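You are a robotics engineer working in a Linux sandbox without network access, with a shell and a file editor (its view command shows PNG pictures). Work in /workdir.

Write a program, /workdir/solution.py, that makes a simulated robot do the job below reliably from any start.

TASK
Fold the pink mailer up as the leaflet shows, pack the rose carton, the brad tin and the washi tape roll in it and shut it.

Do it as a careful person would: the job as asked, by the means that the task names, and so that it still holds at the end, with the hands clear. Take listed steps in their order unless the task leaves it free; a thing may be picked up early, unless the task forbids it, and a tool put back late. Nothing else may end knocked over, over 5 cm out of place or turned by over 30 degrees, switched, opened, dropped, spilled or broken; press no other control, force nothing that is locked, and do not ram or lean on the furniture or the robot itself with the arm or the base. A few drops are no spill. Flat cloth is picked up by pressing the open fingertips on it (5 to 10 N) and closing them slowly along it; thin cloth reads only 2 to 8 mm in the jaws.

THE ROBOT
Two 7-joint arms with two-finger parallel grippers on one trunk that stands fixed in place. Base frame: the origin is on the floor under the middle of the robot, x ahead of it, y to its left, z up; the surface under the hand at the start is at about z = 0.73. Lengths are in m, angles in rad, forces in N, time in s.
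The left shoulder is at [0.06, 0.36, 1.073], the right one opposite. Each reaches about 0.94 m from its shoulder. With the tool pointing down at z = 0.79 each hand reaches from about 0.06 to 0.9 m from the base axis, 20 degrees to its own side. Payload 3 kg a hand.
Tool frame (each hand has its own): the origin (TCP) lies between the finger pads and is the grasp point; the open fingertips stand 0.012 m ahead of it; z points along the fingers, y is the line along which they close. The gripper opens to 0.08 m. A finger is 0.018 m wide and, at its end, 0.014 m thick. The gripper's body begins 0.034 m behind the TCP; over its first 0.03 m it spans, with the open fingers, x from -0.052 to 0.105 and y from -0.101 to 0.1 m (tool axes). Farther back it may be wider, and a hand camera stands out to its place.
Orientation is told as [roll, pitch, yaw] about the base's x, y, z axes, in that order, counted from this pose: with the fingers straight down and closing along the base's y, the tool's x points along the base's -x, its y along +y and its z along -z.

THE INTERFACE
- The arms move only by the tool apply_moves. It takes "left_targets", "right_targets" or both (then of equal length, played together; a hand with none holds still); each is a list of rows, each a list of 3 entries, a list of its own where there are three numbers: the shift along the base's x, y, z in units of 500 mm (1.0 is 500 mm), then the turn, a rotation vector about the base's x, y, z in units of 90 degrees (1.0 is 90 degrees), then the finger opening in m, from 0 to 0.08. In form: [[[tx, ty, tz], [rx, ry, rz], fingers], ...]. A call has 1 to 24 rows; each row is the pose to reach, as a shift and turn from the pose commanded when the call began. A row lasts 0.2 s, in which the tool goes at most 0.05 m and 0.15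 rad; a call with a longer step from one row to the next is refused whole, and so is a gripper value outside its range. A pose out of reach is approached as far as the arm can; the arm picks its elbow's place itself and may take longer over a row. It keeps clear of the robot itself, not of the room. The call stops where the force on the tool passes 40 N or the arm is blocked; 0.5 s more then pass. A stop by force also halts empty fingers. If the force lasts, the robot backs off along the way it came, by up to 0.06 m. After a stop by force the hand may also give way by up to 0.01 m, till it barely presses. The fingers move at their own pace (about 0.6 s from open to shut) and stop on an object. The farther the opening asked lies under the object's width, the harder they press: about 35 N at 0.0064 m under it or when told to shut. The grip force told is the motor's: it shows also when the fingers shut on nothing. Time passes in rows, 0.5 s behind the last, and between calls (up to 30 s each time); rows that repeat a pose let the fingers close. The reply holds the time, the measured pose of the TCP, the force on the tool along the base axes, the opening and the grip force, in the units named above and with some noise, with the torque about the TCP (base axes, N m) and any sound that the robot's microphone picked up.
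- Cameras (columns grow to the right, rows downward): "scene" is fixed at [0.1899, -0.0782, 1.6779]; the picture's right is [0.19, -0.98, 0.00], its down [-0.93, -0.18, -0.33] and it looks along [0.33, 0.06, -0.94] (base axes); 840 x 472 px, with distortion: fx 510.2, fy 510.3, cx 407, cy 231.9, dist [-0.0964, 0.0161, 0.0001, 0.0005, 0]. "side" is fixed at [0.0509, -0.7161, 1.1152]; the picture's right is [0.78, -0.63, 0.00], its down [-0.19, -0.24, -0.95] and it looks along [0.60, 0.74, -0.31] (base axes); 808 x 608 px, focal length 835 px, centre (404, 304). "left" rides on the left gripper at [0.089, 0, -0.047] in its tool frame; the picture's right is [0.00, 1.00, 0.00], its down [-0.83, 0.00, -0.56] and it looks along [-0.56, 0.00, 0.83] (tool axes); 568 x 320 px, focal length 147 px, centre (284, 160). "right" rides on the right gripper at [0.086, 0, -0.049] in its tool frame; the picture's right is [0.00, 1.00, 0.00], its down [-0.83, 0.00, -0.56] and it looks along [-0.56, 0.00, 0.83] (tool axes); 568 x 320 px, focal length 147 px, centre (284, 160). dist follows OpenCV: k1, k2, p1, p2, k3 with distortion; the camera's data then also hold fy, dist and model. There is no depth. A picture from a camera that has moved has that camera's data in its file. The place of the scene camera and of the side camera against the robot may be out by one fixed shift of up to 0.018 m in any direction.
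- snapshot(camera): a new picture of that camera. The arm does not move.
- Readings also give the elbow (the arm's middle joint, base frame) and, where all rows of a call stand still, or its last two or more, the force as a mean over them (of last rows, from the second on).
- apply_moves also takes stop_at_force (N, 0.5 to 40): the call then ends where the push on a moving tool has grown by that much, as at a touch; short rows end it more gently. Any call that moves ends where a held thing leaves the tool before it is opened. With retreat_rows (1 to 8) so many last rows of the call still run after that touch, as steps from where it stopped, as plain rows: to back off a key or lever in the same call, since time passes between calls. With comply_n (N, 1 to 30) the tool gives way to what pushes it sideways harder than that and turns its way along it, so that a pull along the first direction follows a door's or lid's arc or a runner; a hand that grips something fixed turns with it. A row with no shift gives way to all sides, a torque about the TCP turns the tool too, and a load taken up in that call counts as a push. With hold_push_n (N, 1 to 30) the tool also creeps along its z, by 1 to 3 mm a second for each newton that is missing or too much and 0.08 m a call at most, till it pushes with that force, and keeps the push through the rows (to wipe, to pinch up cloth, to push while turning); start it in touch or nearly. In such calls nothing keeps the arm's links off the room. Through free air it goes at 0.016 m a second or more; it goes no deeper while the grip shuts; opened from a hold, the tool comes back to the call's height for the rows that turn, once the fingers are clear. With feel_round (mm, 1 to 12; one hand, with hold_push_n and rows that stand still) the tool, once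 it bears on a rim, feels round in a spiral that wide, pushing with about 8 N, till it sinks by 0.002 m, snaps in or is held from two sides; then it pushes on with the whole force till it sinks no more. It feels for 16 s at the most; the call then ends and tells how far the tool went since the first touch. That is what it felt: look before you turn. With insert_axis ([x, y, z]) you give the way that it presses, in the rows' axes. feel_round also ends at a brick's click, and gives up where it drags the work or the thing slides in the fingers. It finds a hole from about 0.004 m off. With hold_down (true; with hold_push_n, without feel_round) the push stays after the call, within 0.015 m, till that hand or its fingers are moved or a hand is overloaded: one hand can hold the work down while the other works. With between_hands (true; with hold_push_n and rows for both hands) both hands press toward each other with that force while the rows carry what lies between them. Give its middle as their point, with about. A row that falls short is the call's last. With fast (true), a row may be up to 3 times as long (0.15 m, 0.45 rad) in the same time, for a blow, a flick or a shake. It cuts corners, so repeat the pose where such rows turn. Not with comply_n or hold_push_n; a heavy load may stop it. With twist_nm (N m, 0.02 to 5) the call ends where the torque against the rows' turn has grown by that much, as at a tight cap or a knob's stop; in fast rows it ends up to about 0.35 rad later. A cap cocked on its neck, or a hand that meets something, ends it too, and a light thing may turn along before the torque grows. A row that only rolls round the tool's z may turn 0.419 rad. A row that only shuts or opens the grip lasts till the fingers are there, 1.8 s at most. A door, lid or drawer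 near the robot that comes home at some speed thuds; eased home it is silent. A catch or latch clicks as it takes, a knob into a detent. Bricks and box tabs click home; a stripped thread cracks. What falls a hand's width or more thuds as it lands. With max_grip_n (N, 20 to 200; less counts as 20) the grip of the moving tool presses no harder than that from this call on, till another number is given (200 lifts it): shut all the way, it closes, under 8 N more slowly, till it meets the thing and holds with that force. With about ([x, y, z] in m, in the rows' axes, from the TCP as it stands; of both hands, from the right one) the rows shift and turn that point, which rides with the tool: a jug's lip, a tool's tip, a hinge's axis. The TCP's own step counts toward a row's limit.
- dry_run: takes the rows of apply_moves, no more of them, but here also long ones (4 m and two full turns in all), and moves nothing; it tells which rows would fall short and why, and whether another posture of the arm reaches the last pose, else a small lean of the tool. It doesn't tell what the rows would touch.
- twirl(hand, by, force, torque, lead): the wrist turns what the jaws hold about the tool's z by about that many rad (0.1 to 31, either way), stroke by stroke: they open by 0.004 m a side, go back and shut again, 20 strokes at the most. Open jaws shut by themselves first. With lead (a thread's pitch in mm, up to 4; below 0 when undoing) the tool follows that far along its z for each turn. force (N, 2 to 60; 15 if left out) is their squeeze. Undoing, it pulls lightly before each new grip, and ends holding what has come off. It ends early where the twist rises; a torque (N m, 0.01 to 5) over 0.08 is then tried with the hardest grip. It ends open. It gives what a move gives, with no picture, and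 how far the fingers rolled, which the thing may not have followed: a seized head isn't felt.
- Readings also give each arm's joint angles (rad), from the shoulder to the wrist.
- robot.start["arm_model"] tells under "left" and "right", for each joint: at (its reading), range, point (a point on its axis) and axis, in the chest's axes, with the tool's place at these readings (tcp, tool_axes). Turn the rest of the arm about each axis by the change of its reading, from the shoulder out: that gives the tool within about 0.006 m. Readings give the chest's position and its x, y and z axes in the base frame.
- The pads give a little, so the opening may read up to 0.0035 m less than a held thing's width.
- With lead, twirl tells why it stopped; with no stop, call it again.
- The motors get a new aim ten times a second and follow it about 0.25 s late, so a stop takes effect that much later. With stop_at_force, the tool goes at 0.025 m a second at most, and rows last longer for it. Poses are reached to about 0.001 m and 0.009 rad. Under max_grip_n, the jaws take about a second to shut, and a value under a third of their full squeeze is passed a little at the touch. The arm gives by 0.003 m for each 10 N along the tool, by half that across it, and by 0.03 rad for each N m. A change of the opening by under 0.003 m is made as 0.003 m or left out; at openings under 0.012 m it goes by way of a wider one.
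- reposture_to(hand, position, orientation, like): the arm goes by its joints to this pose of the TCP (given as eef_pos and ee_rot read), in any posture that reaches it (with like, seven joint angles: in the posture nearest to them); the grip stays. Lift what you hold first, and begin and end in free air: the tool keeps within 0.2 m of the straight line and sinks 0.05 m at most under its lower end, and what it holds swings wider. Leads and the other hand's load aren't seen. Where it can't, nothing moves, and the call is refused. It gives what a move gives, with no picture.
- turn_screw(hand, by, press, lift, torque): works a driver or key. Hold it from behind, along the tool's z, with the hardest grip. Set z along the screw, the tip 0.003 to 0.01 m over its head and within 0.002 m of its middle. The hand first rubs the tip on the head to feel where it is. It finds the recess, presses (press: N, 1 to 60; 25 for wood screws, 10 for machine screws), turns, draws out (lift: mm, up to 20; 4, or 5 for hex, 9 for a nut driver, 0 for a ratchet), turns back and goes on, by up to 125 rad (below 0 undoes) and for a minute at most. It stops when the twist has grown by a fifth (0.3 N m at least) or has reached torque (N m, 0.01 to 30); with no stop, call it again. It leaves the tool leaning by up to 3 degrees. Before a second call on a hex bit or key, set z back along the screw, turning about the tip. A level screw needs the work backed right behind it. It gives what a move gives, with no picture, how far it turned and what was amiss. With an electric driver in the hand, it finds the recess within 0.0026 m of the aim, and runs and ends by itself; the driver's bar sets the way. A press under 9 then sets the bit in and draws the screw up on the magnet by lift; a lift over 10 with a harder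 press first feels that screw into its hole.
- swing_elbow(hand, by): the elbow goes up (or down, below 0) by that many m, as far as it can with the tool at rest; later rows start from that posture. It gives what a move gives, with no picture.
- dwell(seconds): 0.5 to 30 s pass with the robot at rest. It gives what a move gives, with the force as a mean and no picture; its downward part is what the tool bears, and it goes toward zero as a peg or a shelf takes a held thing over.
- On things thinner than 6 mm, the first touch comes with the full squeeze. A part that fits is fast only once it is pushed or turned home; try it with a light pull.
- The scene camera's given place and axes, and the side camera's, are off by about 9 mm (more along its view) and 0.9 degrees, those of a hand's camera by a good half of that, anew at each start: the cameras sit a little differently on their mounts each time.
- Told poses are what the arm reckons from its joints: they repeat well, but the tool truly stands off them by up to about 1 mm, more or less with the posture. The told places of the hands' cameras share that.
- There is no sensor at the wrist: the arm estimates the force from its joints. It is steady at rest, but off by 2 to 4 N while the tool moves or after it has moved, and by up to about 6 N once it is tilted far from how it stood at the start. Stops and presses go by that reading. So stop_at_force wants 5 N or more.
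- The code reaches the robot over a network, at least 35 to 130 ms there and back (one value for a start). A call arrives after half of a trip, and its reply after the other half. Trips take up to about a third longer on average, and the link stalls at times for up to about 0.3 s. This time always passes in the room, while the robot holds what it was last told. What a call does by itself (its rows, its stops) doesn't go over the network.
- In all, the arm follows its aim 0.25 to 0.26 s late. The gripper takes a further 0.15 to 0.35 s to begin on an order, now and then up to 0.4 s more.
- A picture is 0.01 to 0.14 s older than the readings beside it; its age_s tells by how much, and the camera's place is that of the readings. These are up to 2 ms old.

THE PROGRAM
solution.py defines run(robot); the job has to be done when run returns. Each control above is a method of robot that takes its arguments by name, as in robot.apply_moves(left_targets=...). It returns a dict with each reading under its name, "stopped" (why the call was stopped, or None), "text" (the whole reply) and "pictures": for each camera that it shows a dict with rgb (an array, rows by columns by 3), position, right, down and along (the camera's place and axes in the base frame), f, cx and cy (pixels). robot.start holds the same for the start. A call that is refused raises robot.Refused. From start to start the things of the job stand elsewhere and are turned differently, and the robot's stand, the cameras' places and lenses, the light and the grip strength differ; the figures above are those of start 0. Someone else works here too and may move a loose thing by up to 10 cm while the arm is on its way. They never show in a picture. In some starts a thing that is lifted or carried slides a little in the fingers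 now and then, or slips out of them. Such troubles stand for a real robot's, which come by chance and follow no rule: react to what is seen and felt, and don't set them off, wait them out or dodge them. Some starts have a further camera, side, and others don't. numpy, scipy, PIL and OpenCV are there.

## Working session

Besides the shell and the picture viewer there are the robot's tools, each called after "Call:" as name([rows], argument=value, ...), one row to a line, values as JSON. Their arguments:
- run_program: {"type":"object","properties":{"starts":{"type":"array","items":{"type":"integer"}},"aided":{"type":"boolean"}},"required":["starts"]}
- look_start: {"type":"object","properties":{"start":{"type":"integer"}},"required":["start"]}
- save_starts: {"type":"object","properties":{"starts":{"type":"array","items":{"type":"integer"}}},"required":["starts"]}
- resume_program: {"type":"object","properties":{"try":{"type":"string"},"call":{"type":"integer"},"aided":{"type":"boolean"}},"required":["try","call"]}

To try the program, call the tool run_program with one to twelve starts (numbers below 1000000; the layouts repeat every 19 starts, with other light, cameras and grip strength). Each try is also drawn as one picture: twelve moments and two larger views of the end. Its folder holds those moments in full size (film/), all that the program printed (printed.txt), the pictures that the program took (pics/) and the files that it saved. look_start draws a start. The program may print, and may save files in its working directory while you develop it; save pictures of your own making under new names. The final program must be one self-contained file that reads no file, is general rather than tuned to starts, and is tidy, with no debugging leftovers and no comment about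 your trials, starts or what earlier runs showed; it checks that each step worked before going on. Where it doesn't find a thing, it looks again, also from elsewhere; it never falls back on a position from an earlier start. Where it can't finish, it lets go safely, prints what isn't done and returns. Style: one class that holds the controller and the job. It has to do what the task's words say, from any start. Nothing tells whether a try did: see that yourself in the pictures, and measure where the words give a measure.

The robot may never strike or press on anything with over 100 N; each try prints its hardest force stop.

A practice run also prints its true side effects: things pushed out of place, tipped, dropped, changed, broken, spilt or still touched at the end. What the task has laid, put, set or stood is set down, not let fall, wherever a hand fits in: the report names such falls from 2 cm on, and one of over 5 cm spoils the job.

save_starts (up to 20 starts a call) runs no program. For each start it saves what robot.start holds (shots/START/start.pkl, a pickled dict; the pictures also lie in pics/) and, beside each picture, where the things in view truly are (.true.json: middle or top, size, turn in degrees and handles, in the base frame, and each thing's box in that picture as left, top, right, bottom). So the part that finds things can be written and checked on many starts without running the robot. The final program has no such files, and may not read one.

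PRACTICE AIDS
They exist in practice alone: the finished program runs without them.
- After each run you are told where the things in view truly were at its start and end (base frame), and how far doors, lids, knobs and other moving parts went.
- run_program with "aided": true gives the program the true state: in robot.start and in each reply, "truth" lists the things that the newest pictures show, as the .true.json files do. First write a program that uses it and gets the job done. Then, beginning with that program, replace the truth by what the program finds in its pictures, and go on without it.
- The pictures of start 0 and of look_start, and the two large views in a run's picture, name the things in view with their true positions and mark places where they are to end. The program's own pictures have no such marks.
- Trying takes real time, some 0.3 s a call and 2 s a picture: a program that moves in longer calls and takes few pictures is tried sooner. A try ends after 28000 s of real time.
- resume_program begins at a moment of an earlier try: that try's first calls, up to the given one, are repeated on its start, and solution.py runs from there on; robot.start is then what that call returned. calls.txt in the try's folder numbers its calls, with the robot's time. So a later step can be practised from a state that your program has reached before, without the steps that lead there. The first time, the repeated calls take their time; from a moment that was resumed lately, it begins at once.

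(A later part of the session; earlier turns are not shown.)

```bash
cd /workdir
cat dev/fake.py; for s in 3 9 10 16 17; do echo "## $s"; sed -n '1,/raise the front/p' runs/062_start$s/log.txt | cut -c1-250 | head -24; done
```

```text
"""kinematics-only stand-in: python3 dev/fake.py x y  -> joint margins, hand gaps, extents per stage"""
import sys, glob, pickle, numpy as np
sys.path.insert(0,'/workdir/dev')
SRC=''.join(open(f).read() for f in sorted(glob.glob('/workdir/src/[1-7]*.py'))); LINES=SRC.split('\n')
exec(compile(SRC,'SOL','exec'))
import traceback
def site():
    fr=[f for f in traceback.extract_stack() if f.filename=='SOL' and f.name not in ('run','move','go','swing_to','fold_box','fill_box','shut_box','lift')]
    return ' > '.join('%s:%d'%(f.name,f.lineno) for f in fr)+'  | '+(LINES[fr[-1].lineno-1].strip()[:80] if fr else '')
import kin, model
np.set_printoptions(precision=2,suppress=True,linewidth=200)
st=pickle.load(open('/workdir/shots/0/start.pkl','rb'))
class Fake:
    class Refused(Exception): pass
    def __init__(s):
        s.start=st; s.q={h:np.array(st[h+'_joint angles']) for h in HANDS}; s.o={h:.08 for h in HANDS}; s.cmd={h:kin.ARM[h].fk(s.q[h])[:2] for h in HANDS}; s.reset(); s.t=0
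    def reset(s): s.st=dict(marg=(9,),arm=9,hand=999,err=0,ext={}); s.warn={}
    def note(s):
        P={}
        for h in HANDS:
            m=kin.margin(h,s.q[h])
            if m.min()<s.st['marg'][0]: s.st['marg']=(round(float(m.min()),2),h,int(m.argmin())+1)
            if m.min()<.15: k=('j%d %s'%(m.argmin()+1,h),site()); s.warn[k]=min(s.warn.get(k,9),m.min())
            p,R=s.cmd[h]; p=(p-[0,0,.73])*1000; P[h]=(p,R,np.vstack([model.corners(a,b,5) for a,b in model.parts(s.o[h]*1000).values()])@R.T+p)
            if s.job.box is not None:
                for z in (8,28,65):
                    Q=P[h][2]; Q=Q[Q[:,2]<z][:,:2]-s.job.box[:2]
                    if len(Q): s.st['ext'][z]=np.maximum(s.st['ext'].get(z,-999),[-Q[:,0].min(),Q[:,0].max(),Q[:,1].max(),-Q[:,1].min()])
        g=kin.armgap(s.q['left'],s.q['right']); s.st['arm']=min(s.st['arm'],g)
        if g<.04: k=('arm',site()); s.warn[k]=min(s.warn.get(k,99),g*1000)
        Q=(P['left'][2]-P['right'][0])@P['right'][1]; g=min(model.sdf(Q,a,b).min() for a,b in model.parts(s.o['right']*1000).values()); s.st['hand']=min(s.st['hand'],g)
        if g<25: k=('hand',site()); s.warn[k]=min(s.warn.get(k,99),g)
    def read(s):
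        r={'stopped':None,'text':''}
        for h in HANDS:
            p,R=s.cmd[h]; r[h+'_eef_pos']=p; r[h+'_ee_rot']=Rotation.from_matrix(R@DOWN).as_euler('xyz'); r[h+'_opening']=max(s.o[h],.04 if s.job.carrying else .003); r[h+'_ft_force']=[0,0,0]
        return r
    def apply_moves(s,**k):
        c0=dict(s.cmd); hs=[h for h in HANDS if h+'_targets' in k]; N=len(k[hs[0]+'_targets']); assert N<=24; s.t+=N*.2+.6
        if 'max_grip_n' in k: s.job.carrying=k['max_grip_n']<100
        for i in range(N):
            for h in hs:
                t,w,o=k[h+'_targets'][i]; p=c0[h][0]+np.array(t)*.5; R=Rotation.from_rotvec(np.array(w)*np.pi/2).as_matrix()@c0[h][1]
                assert np.linalg.norm(p-s.cmd[h][0])<.05 and np.linalg.norm(turn_between(R,s.cmd[h][1]))<.15
                s.cmd[h]=(p,R); s.o[h]=o; s.q[h],e=kin.ARM[h].ik(p,R,s.q[h]); s.st['err']=max(s.st['err'],e)
            if i%3==0 or i==N-1: s.note()
        return s.read()
    def reposture_to(s,hand,position,orientation,like):
        q0=s.q[hand]; R=Rotation.from_euler('xyz',orientation).as_matrix()@DOWN; q1,e=kin.ARM[hand].ik(np.array(position),R,np.array(like)); s.st['err']=max(s.st['err'],e); s.t+=3
        for t in np.linspace(0,1,6): s.q[hand]=q0+(q1-q0)*t; s.cmd[hand]=kin.ARM[hand].fk(s.q[hand])[:2]; s.note()
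        if np.abs(q1-q0).max()>2.6: print('   big swing',hand,q1-q0)
        return s.read()
class J(MailerPacker):
    carrying=False
    def look(s,*a,**k): pass
    def picture(s,c): pass
    def press_down(s,hand,n,reach,step=1.): s.lift(hand,-3); return True
    def free_spot(s,wish,near,far,left,right): return vec(max(X,wish[0]) if X>490 else (X if far>220 else wish[0]), np.clip(wish[1],YR+right,YL-left))
    def spot_things(s,view,middle,size,floor): return {n:vec(*middle[:2],40) for n in THINGS}
    def check_contents(s): s.overlook(s.box[:2]-(15,0),230); s.n=getattr(s,'n',0)+1; s.contents=dict.fromkeys(list(THINGS)[:s.n])
    def find_blank(s):
        for h in HANDS: s.swing_to(h,s.vantage(h,(470,-130),170,300),40)
        s.box=vec(X0,Y0,YAW); s.board=vec(X+80,YL+130)
        for turn in (65,0,-65): s.move({h:[s.vantage(h,s.box,130,220,turn)] for h in HANDS})
        s.rep('find')
    def rep(s,what):
        r=s.robot; print('%-26s t=%3.0f'%(what,r.t),s.box.round(),r.st['marg'],'arm %.0f hand %.0f err %.0f'%(r.st['arm']*1000,r.st['hand'],r.st['err']*1000),{z:v.astype(int).tolist() for z,v in r.st['ext'].items()} if EXT else '')
        for k,v in r.warn.items(): print('      !',k[0],'%.2f'%v,k[1])
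        r.reset()
    def ensure(s,what,done,step,*a): 
        step(*a); s.rep(what); s.k=getattr(s,'k',0)+1
        if N and s.k>=N[0]: raise SystemExit
X,YL,YR,X0,Y0,YAW=map(float,sys.argv[1:7]); EXT='e' in sys.argv; N=[int(a[1:]) for a in sys.argv[7:] if a[0]=='n']
f=Fake(); f.job=J(f); f.job.run()
## 3
found [ 375.6 -172.   -69.1] q=0.95 1s [ 376. -173.  -69.] {'left': [3.7, 6.2, -6.7, -0.3, 0.6, 0.6], 'right': [4.9, -3.3, -19.6, -0.2, 0.3, 0.2], 'scene': [1.3, 3.7, 3.2, 0.9, -0.3, -0.0]} [538.6 130.3]
== #18 t=21 turn the blank
  #25 t=31 turn_blank 0.1s q=0.95  [ 376. -173.  -69.]  moved [ 0.4 -1.   0.1] err [-0.7  0.6 -0.1] |  | 
   #27 STOP stopped in row 23 (left hand): the force on the tool passed its limit at 40 N (the readings are from after the stop); the commanded pose is now the me [turn_blank:829 drive:816]
turn the blank: stopped in row 23 (left hand): the force on the tool passed its limit at 40 N (the readings are from after the stop); the commanded pose is now the measured one
   peek trouble #30 [ 44.7   7.4 -49.9] 0  [1. 2. 3.] [-0. -2.  0.]
  #40 t=52 recover 1.4s q=0.97  [ 424. -165. -121.]  moved [ 48.7   7.4 -51.9] err [-0.5  0.1 -0.2] | fro 0 | 
  #47 t=60 turn_blank 0.1s q=0.95  [ 424. -165. -121.]  moved [ 0.5 -0.1  0.2] err [-0.3 -0.5  0. ] |  | 
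  #53 t=73 turn_blank 0.1s q=0.95  [ 475. -155. -180.]  moved [0. 0. 0.] err [-1.4  0.1 -0.1] |  | 
== #53 t=73 raise the front wall
## 9
found [ 523.2 -246.6 -114.3] q=0.97 1s [ 523. -247. -114.] {'left': [-1.7, 0.9, -9.3, -0.1, 0.6, -0.2], 'right': [3.1, -0.5, 9.1, -0.5, 0.4, -0.2], 'scene': [8.9, -4.3, 33.5, -0.7, 0.1, -1.0]} [544.  105.4]
== #18 t=22 turn the blank
  #25 t=31 turn_blank 0.1s q=0.97  [ 523. -247. -114.]  moved [-0.2 -0.4  0.3] err [ 0.2 -0.  -0.2] |  | 
turn the blank: an arm fell short of its aim
   peek trouble #31 [-48.2  42.  -65.8] 0  [-0.  0.  0.] [ 0. -1. -1.]
Not done: an arm fell short of its aim
Traceback (most recent call last):
  File "solution.py", line 1255, in ensure
    step(*arguments)
    ~~~~^^^^^^^^^^^^
  File "solution.py", line 830, in turn_blank
    drive((5, 5, 1), (12, 130, 1), step=30, leeway=50)
    ~~~~~^^^^^^^^^^^^^^^^^^^^^^^^^^^^^^^^^^^^^^^^^^^^^
  File "solution.py", line 816, in drive
    self.move({hand: [in_corner(side, *stop) for stop in stops] for side, hand in hands.items()}, **options)
    ~~~~~~~~~^^^^^^^^^^^^^^^^^^^^^^^^^^^^^^^^^^^^^^^^^^^^^^^^^^^^^^^^^^^^^^^^^^^^^^^^^^^^^^^^^^^^^^^^^^^^^^^
  File "solution.py", line 227, in move
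    raise RuntimeError('an arm fell short of its aim')
RuntimeError: an arm fell short of its aim

During handling of the above exception, another exception occurred:

Traceback (most recent call last):
  File "solution.py", line 1292, in run
## 10
found [334.3 -61.5 -78.2] q=0.96 1s [334. -61. -78.] {'left': [-6.3, -1.2, 3.9, 0.0, -0.2, -0.1], 'right': [2.6, 0.5, -1.1, -0.3, 0.0, 0.6], 'scene': [2.0, -3.3, 16.9, -0.7, -0.3, 0.2]} [471.4 287.7]
== #18 t=23 turn the blank
  #25 t=33 turn_blank 0.1s q=0.96  [334. -61. -78.]  moved [-0.3  0.5  0.2] err [ 0.  -0.4 -0. ] |  | 
  #31 t=46 turn_blank 0.1s q=0.95  [ 389.  -51. -129.]  moved [-0.6 -0.3  0.1] err [ 0.3 -0.4 -0.3] |  | 
  #38 t=50 turn_blank 0.1s q=0.97  [ 389.  -51. -129.]  moved [-0.3  0.4  0.3] err [ 0.4 -0.4 -0.3] |  | 
   #40 STOP stopped in row 8 (left hand): the force on the tool passed its limit at 40 N (the readings are from after the stop); the commanded pose is now the mea [turn_blank:829 drive:816]
turn the blank: stopped in row 8 (left hand): the force on the tool passed its limit at 40 N (the readings are from after the stop); the commanded pose is now the measured one
   peek trouble #43 [10.6 -0.6 -9.7] 0  [-1.  2. -2.] [-2. -2.  1.]
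  #53 t=71 recover 0.2s q=0.95  [ 398.  -49. -141.]  moved [  8.6   2.4 -11.7] err [ 0.6 -0.3 -0.1] | fro 1 bac 0 lid 0 | 
turn the blank: it found no way there; nothing moved
   peek trouble #59 [-0.6  0.3  0.1] 0  [-2. -0. -2.] [-1.  1. -0.]
  #68 t=84 recover 0.2s q=0.96  [ 398.  -49. -141.]  moved [-0.6  0.3  0.1] err [ 0.5 -0.5 -0.1] | fro 1 bac 0 lid 0 | 
turn the blank: it found no way there; nothing moved
   peek trouble #74 [-0.5  0.5  0.1] 0  [ 0.  1. -1.] [-1. -1. -1.]
  #83 t=98 recover 0.2s q=0.96  [ 398.  -49. -141.]  moved [-0.5  0.5  0.1] err [ 0.5 -0.4 -0.1] | fro 1 bac 0 lid 0 | 
Not done: could not turn the blank
## 16
found [370.5 -11.8 -90.8] q=0.92 1s [371. -12. -91.] {'left': [-0.1, 4.7, -4.7, -0.5, 0.1, -0.0], 'right': [2.3, 1.1, -10.3, -0.5, -0.0, 0.2], 'scene': [6.1, -2.6, 8.4, -0.6, -1.1, 0.3]} [493.2 291.1]
== #18 t=20 turn the blank
turn the blank: it found no way there; nothing moved
   peek trouble #22 [ 0.5 -0.2 -0.2] 0  [ 1. -0. -1.] [-2. -1. -0.]
  #31 t=32 recover 0.2s q=0.95  [371. -12. -91.]  moved [ 0.5 -0.2 -0.2] err [-0.9  0.1  0.2] |  | 
turn the blank: it found no way there; nothing moved
   peek trouble #35 [ 0.9 -0.1 -0.2] 0  [1. 0. 1.] [1. 0. 1.]
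  #44 t=40 recover 0.2s q=0.94  [371. -12. -91.]  moved [ 0.9 -0.1 -0.2] err [-0.8  0.   0.2] |  | 
turn the blank: it found no way there; nothing moved
   peek trouble #48 [ 0.8 -0.  -0.2] 0  [-0. -1.  0.] [-0.  1. -2.]
  #57 t=49 recover 0.2s q=0.95  [371. -12. -91.]  moved [ 0.8 -0.  -0.2] err [-0.7  0.1  0.2] |  | 
turn the blank: it found no way there; nothing moved
   peek trouble #61 [ 0.7 -0.1 -0.2] 0  [ 0.  1. -0.] [ 0. -1.  0.]
  #70 t=57 recover 0.2s q=0.95  [371. -12. -91.]  moved [ 0.7 -0.1 -0.2] err [-0.8  0.2  0.2] |  | 
Not done: could not turn the blank
## 17
found [ 426.7  -81.5 -173.1] q=0.96 1s [ 426.  -82. -173.] {'left': [2.2, 3.6, -2.8, -0.4, 0.4, -0.1], 'right': [4.4, -2.9, -5.9, -0.2, 0.3, -0.1], 'scene': [7.6, -1.2, 19.9, 0.5, -0.6, -0.5]} [487.6 256. ]
== #18 t=22 turn the blank
turn the blank: it found no way there; nothing moved
   peek trouble #22 [-0.7 -0.5  0.1] 0  [-0.  1.  0.] [ 2. -0. -0.]
  #31 t=33 recover 0.2s q=0.97  [ 426.  -82. -173.]  moved [-0.7 -0.5  0.1] err [ 0.4  0.3 -0.1] | fro 0 bac -0 lid -0 | 
turn the blank: it found no way there; nothing moved
   peek trouble #37 [-0.4 -0.3  0.1] 0  [0. 2. 0.] [-0. -1.  1.]
  #46 t=48 recover 0.2s q=0.96  [ 426.  -82. -173.]  moved [-0.4 -0.3  0.1] err [ 0.5  0.4 -0.1] | fro 0 bac -0 lid -0 | 
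turn the blank: it found no way there; nothing moved
   peek trouble #52 [-0.5 -0.4  0.1] 0  [-1.  3.  0.] [ 0. -1.  2.]
  #61 t=62 recover 0.2s q=0.97  [ 426.  -82. -173.]  moved [-0.5 -0.4  0.1] err [ 0.4  0.6 -0.1] | fro 0 bac -0 lid -0 | 
turn the blank: it found no way there; nothing moved
   peek trouble #67 [-0.4 -0.6  0.1] 0  [-1.  1.  1.] [ 0. -1. -1.]
  #76 t=77 recover 0.2s q=0.94  [ 426.  -82. -173.]  moved [-0.4 -0.6  0.1] err [ 0.3  0.6 -0.1] | fro 0 bac -0 lid -0 | 
Not done: could not turn the blank
```

```bash
cd /workdir; for s in 3 4 5 13 7 0; do echo "## $s"; sed -n '/raise the front/,/fold the right ears/p' runs/062_start$s/log.txt | sed 's/(the readings.*\[/[/; s/  */ /g' | cut -c1-200 | head -44; done; grep -n "" runs/062_start3/solution.py | sed -n '845,905p' | cut -c1-110
```

```text
## 3
== #53 t=73 raise the front wall
 #60 t=84 raise_front 0.1s q=0.86 [ 475. -155. -180.] moved [ 1.4 -0.1 0.1] err [-0.5 0.9 -0.3] | fro 0 | 
 #83 t=130 raise_front 0.1s q=0.94 [ 475. -156. -180.] moved [ 0.5 -1.9 0.3] err [-0.4 0.2 -0.3] | fro 76 | 
== #83 t=130 raise the back wall
 #90 t=137 raise_back 0.1s q=0.92 [ 475. -156. -180.] moved [ 0.4 -0.2 0.3] err [-1.1 -1.1 -0.3] | | 
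 #106 t=164 watch_lid 0.1s q=0.86 [ 475. -156. -180.] moved [1.1 1.1 0.3] err [-0.1 -2.8 -0.4] | bac 0 | 
raise the back wall: the end of the lid did not come up
 peek trouble #109 [0.1 2.8 0.4] 0 fro 76 LFear -10 RFear -10 [-2. 4. 20.] [-2. -1. -1.]
 #119 t=175 recover 0.2s q=0.96 [ 475. -156. -180.] moved [0.1 2.8 0.4] err [-0.3 0.5 -0.2] | fro 76 LFear -10 RFear -10 fro 76 bac 0 lid 0 | LFear -10+4
 #126 t=182 raise_back 0.1s q=0.92 [ 475. -156. -180.] moved [ 0.3 -0.5 0.2] err [-1.2 -1. -0.3] | | 
 #137 STOP stopped in row 8 (left hand): the force on the tool passed its limit at 40 N [raise_back:896]
raise the back wall: stopped in row 8 (left hand): the force on the tool passed its limit at 40 N (the readings are from after the stop); the commanded pose is now the measured one
 peek trouble #140 [1.2 1. 0.3] 0 fro 76 lid 8 LFear -10 RFear -10 [1. 1. 2.] [-1. -1. -1.]
 #150 t=214 recover 0.2s q=0.95 [ 475. -156. -180.] moved [1.2 1. 0.3] err [-0.1 0.4 -0.2] | fro 76 LFear -10 RFear -10 fro 76 bac -0 lid 8 | 
 #157 t=221 raise_back 0.1s q=0.93 [ 475. -156. -180.] moved [ 0.1 -0.4 0.2] err [-1.1 -1. -0.2] | | 
 #173 t=249 watch_lid 0.2s q=0.81 [ 475. -156. -180.] moved [1.1 1. 0.2] err [-1. -3.2 -0.5] | bac 31 | 
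 OVERRIDE
 #193 t=289 raise_back 0.2s q=0.91 [ 472. -161. -178.] moved [-3. -5. 2.] err [-1.2 0.1 0.3] | bac 78 lid -37 | 
== #193 t=289 fold the right ears in
## 4
== #31 t=39 raise the front wall
 #38 t=46 raise_front 0.1s q=0.86 [ 519. -200. -179.] moved [-0.7 0.4 0.4] err [ 0.5 0. -0.4] | fro 0 | 
 #47 STOP stopped in row 3 (right hand): the force on the tool passed its limit at 40 N [raise_front:858]
raise the front wall: stopped in row 3 (right hand): the force on the tool passed its limit at 40 N (the readings are from after the stop); the commanded pose is now the measured one
 peek trouble #50 [ 0.5 -2. 0.4] 0 [ 1. -1. -1.] [-2. -2. 2.]
 #60 t=72 recover 0.2s q=0.96 [ 521. -207. -178.] moved [ 1.5 -7. 1.4] err [-0.4 -0.3 -0.4] | fro 1 bac 0 lid 0 | 
 #67 t=78 raise_front 0.1s q=0.85 [ 521. -207. -178.] moved [0.4 0.3 0.4] err [-0. 0.3 -0.4] | fro 1 | 
 #91 t=124 raise_front 0.1s q=0.93 [ 521. -207. -178.] moved [ 0. -0.3 0.4] err [-0. -0.9 -0.2] | fro 76 | 
== #91 t=124 raise the back wall
 #98 t=131 raise_back 0.1s q=0.92 [ 521. -207. -178.] moved [0. 0.9 0.2] err [-0.5 -1.8 -0.2] | | 
 #115 t=157 watch_lid 0.1s q=0.93 [ 521. -207. -178.] moved [0.5 1.8 0.2] err [-0.5 -1.5 -0.2] | bac -0 | 
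raise the back wall: the end of the lid did not come up
 peek trouble #118 [0.5 1.5 0.2] 0 fro 76 LFear -10 RFear -10 [-0. 2. 23.] [-1. -2. -1.]
 #128 t=167 recover 0.2s q=0.94 [ 521. -206. -178.] moved [0.5 2.5 0.2] err [-0.5 -1.2 -0.2] | fro 76 LFear -10 RFear -10 fro 76 bac -0 lid 0 | 
 #135 t=174 raise_back 0.1s q=0.92 [ 521. -206. -178.] moved [0.5 1.2 0.2] err [-0.7 -2.2 -0.2] | | 
 #153 t=200 watch_lid 0.2s q=0.92 [ 521. -207. -178.] moved [0.7 1.2 0.2] err [-0.3 -1.4 -0.2] | bac 0 | 
raise the back wall: the end of the lid did not come up
 peek trouble #156 [0.3 1.4 0.2] 0 fro 76 LFear -10 RFear -10 [-1. 3. 21.] [-1. 0. -2.]
 #166 t=210 recover 0.2s q=0.92 [ 521. -205. -178.] moved [0.3 3.4 0.2] err [-0.5 -1.4 -0.2] | fro 76 LFear -10 RFear -10 fro 76 bac -0 lid 0 | LFear -10+4
 #173 t=217 raise_back 0.1s q=0.92 [ 521. -205. -178.] moved [0.5 1.4 0.2] err [-0.4 -2.3 -0.2] | | 
 #189 t=242 watch_lid 0.2s q=0.93 [ 521. -206. -178.] moved [0.4 1.3 0.2] err [-0.1 -1.7 -0.3] | bac -0 | 
raise the back wall: the end of the lid did not come up
 peek trouble #192 [0.1 1.7 0.3] 0 fro 76 LFear -10 RFear -10 [-2. 4. 20.] [-2. -1. -1.]
 #202 t=252 recover 0.3s q=0.95 [ 521. -204. -178.] moved [0.1 3.7 0.3] err [-0.6 -1. -0.1] | fro 76 LFear -10 RFear -10 fro 76 bac -0 lid 0 | LFear -10+4
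 #209 t=259 raise_back 0.1s q=0.88 [ 521. -204. -178.] moved [0.6 1. 0.1] err [-0.7 -1.8 -0.2] | | 
 #226 t=285 watch_lid 0.2s q=0.92 [ 521. -205. -178.] moved [0.7 0.8 0.2] err [-0.2 -1.5 -0.3] | bac -0 | 
raise the back wall: the end of the lid did not come up
 peek trouble #229 [0.2 1.5 0.3] 0 fro 76 LFear -10 RFear -10 [-3. 4. 21.] [-0. 1. -2.]
 #239 t=295 recover 0.3s q=0.93 [ 521. -203. -178.] moved [0.2 3.5 0.3] err [-0.5 -1. -0.2] | fro 76 LFear -10 RFear -10 fro 76 bac -0 lid 0 | 
Not done: could not raise the back wall
## 5
== #44 t=59 raise the front wall
 #51 t=71 raise_front 0.1s q=0.88 [ 475. -60. -180.] moved [ 1.7 -0. 0.2] err [-0.9 1.1 -0.5] | fro 0 | 
 #75 t=115 raise_front 0.1s q=0.96 [ 475. -60. -180.] moved [ 0.9 -1.1 0.5] err [-0.5 0.5 -0.5] | fro 3 | 
 #82 t=123 raise_front 0.1s q=0.88 [ 475. -60. -180.] moved [ 0.5 -0.5 0.5] err [-0.5 1.2 -0.5] | fro 3 | 
 #105 t=167 raise_front 0.1s q=0.95 [ 475. -60. -180.] moved [ 0.5 -1.2 0.5] err [-0.9 0.1 -0.3] | fro 76 | 
== #105 t=167 raise the back wall
 #112 t=174 raise_back 0.1s q=0.91 [ 475. -60. -180.] moved [ 0.9 -0.1 0.3] err [-1.2 -1.1 -0.4] | | 
 #128 t=200 watch_lid 0.1s q=0.90 [ 475. -60. -180.] moved [1.2 1.1 0.4] err [-0.8 -2.8 -0.5] | bac -0 | 
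 #137 t=217 watch_lid 0.2s q=0.86 [ 475. -60. -180.] moved [0.8 2.8 0.5] err [-2.2 -2.9 -0.7] | bac 30 | bac 30+15
 OVERRIDE
 #157 t=259 raise_back 0.2s q=0.93 [ 471. -64. -178.] moved [-4. -4. 2.] err [-1.1 0.6 -0.2] | bac 81 lid -40 | 
== #157 t=259 fold the right ears in
## 13
== #31 t=43 raise the front wall
 #38 t=55 raise_front 0.1s q=0.81 [ 475. -38. -180.] moved [ 1.1 0.3 -0.3] err [0.7 1.2 0.2] | fro 0 | 
 #61 t=99 raise_front 0.1s q=0.91 [ 475. -38. -180.] moved [-0.7 -1.2 -0.2] err [-0.3 -0.1 0.3] | fro 77 | 
== #61 t=99 raise the back wall
 #68 t=106 raise_back 0.1s q=0.83 [ 475. -38. -180.] moved [ 0.3 0.1 -0.3] err [-1.1 -1.6 0.3] | | 
 #77 STOP stopped in row 9 (left hand): the force on the tool passed its limit at 40 N [raise_back:896]
raise the back wall: stopped in row 9 (left hand): the force on the tool passed its limit at 40 N (the readings are from after the stop); the commanded pose is now the measured one
 peek trouble #80 [ 1.1 1.6 -0.3] 0 fro 77 lid 8 LFear -11 RFear -11 [ 1. 1. -2.] [-1. 1. -0.]
 #90 t=137 recover 0.3s q=0.90 [ 475. -38. -180.] moved [ 1.1 1.6 -0.3] err [ 0.1 -0.3 0.3] | fro 77 LFear -11 RFear -11 fro 77 bac -0 lid 8 | 
 #97 t=144 raise_back 0.1s q=0.86 [ 475. -38. -180.] moved [-0.1 0.3 -0.3] err [-0.5 -2. 0.3] | | 
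 #111 t=170 watch_lid 0.2s q=0.68 [ 475. -39. -180.] moved [ 0.5 1. -0.3] err [-2. -6.7 0.3] | bac 31 | bac 31+18
 OVERRIDE
 #131 t=212 raise_back 0.2s q=0.86 [ 472. -44. -177.] moved [-3. -5. 3.] err [-0.7 1.4 -0.2] | bac 82 lid -41 | 
== #131 t=212 fold the right ears in
## 7
== #44 t=58 raise the front wall
 #51 t=70 raise_front 0.1s q=0.84 [ 474. -120. -181.] moved [ 1.6 0.2 -0.6] err [-0.7 0.2 0.4] | fro 0 | 
 #75 t=114 raise_front 0.1s q=0.95 [ 475. -121. -180.] moved [ 1.7 -1.2 0.6] err [-1.6 -0.7 -0.2] | fro 76 | 
== #75 t=114 raise the back wall
 #82 t=121 raise_back 0.1s q=0.91 [ 475. -121. -180.] moved [1.6 0.7 0.2] err [-1.6 -1.2 -0.3] | | 
 #97 t=146 watch_lid 0.1s q=0.87 [ 475. -121. -180.] moved [1.6 1.2 0.3] err [-1.8 -2.5 -0.2] | bac -0 | 
 #106 t=163 watch_lid 0.1s q=0.77 [ 475. -121. -180.] moved [1.8 2.5 0.2] err [-1.8 -2.7 -0.2] | bac 31 | bac 31+8
 OVERRIDE
 #126 t=203 raise_back 0.2s q=0.94 [ 471. -126. -178.] moved [-4. -5. 2.] err [-0.8 -0.1 -0.2] | bac 79 lid -39 | 
== #126 t=203 fold the right ears in
## 0
== #31 t=42 raise the front wall
 #38 t=53 raise_front 0.1s q=0.84 [ 474. -170. -181.] moved [-0.6 -0.2 -0.9] err [0.8 0.2 0.6] | fro 0 | 
 #62 t=97 raise_front 0.1s q=0.95 [ 474. -170. -180.] moved [-0.8 -0.2 0.4] err [ 0.1 -0.8 -0.1] | fro 76 | 
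== #62 t=97 raise the back wall
 #69 t=104 raise_back 0.1s q=0.92 [ 474. -170. -180.] moved [-0.1 0.8 0.1] err [-0.5 -1.6 -0.2] | | 
 #87 t=132 watch_lid 0.1s q=0.92 [ 475. -171. -180.] moved [1.5 0.6 0.2] err [-0.6 -1.9 -0.2] | bac -0 | 
 #96 t=149 watch_lid 0.2s q=0.80 [ 475. -171. -180.] moved [0.6 1.9 0.2] err [-1. -2.2 -0.3] | bac 32 | bac 32+8
 OVERRIDE
 #116 t=189 raise_back 0.2s q=0.84 [ 471. -173. -178.] moved [-4. -2. 2.] err [-0.3 -1.4 -0.1] | bac 79 lid -39 | lid -39-9
 OVERRIDE
== #116 t=189 fold the right ears in
845:
846:        def hold():
847:            return touching((-15, 29, CARD), rx(-17) @ rz(-90) @ DOWN, (8, 0, 11.5), 80)
848:
849:        self.swing_to('left', self.world(by_edge(90, 130)), 35)
850:        self.swing_to('right', self.world(shifted(hold(), y=30, z=120)))
851:        self.look('front')
852:        self.pin_down('right', hold(), 19)
853:        if self.folds['front'] < 12:
854:            self.go('left', [by_edge(70, 120)])
855:            low = self.feel_table({'left': self.world(by_edge(59, 0))})['left'] + .3
856:            self.go('left', [by_edge(59, low), by_edge(50, low)], step=2)
857:            arc = [by_edge(*chain_end([50], [angle], 0)) for angle in sweep(0, 52, 3)]
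858:            self.go('left', arc + [by_edge(48, 47), by_edge(70, 50)])
859:        self.go('left', [by_face(75, 50), by_face(62, 20)])
860:        self.go('left', [by_face(58, 5), pushing(15)], step=4)
861:        self.go('left', [pushing(angle) for angle in sweep(15, 153, 4) + [153] * 3 + sweep(153, 60, 8)] + 
862:        self.let_up('right')
863:        self.folds.update({'front': 77, 'left front ear': -10, 'right front ear': -10})
864:        self.stand_back(*HANDS)
865:        self.look('front')
866:
867:    def raise_back(self):
868:        """Prop the lid up from its far end, then take it by a wing and bend the back wall well past uprig
869:        def by_edge(out, up):
870:            return touching((20, 51.5 + out, up), DOWN, (0, -14, 12), 0)
871:
872:        def by_face(out, up, tilt=0):
873:            return touching((20, 51.5 + out, up), rx(-tilt) @ rz(-90) @ DOWN, (-9, 0, 12), 20)
874:
875:        def propping(angle):
876:            lid, tilt = interp(angle, (0, 10, 20, 40, 70), (6, 16, 25, 38, 54)), interp(angle, (0, 12), (0
877:            return by_face(*chain_end(LID_CHAIN, (angle, lid, lid / 4), tilt, interp(angle, (0, 20), (14, 
878:                                      interp(angle, (0, 10, 25), (2, 1, 0))), tilt)
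879:
880:        def by_wing(back, lid, opening=0):
881:            axes, shift = panel_frames({'back': back, 'lid': lid})['lid']
882:            return axes @ vec(-93, 170, CARD / 2) + shift, axes @ rz(35) @ rx(90) @ rz(180), opening
883:
884:        def watch_lid():
885:            self.move({'right': [self.vantage('right', self.world((vec(0, 50, 0), DOWN, 0))[0], height=250
886:            self.look('back', 'lid')
887:
888:        hold = touching((25, -27, CARD), rx(17) @ rz(90) @ DOWN, (8, 0, 11.5), 80)
889:        self.swing_to('right', self.world(by_edge(205, 170)))
890:        self.swing_to('left', self.world(shifted(hold, y=-30, z=130)))
891:        self.look()
892:        self.pin_down('left', hold, 19)
893:        if on_panel('tuck', self.folds, (0, 250, 0))[2] < 9:
894:            low = self.feel_table({'right': self.world(by_edge(205, 0))})['right'] + .3
895:            self.go('right', [by_edge(205, low), by_edge(196.5, low)], step=2)
896:            self.go('right', [by_edge(*chain_end(LID_CHAIN, (a, 1.15 * a, .35 * a), 0, 0, interp(a, (10, 2
897:                              for a in sweep(0, 12, 1) + sweep(12, 22, 2) + sweep(22, 5, 3)])
898:            self.go('right', [by_edge(215, 35), by_edge(215, 150)], step=20)
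899:            self.folds['lid'] = 8
900:            watch_lid()
901:            if on_panel('tuck', self.folds, (0, 250, 0))[2] < 9:
902:                raise RuntimeError('the end of the lid did not come up')
903:        if self.folds['back'] < 20:
904:            self.go('right', [by_face(215, 150), by_face(207, 25)])
905:            self.go('right', [by_face(205, 6), by_face(204, 2.5), by_face(196.5, 2.5)], step=4)
```

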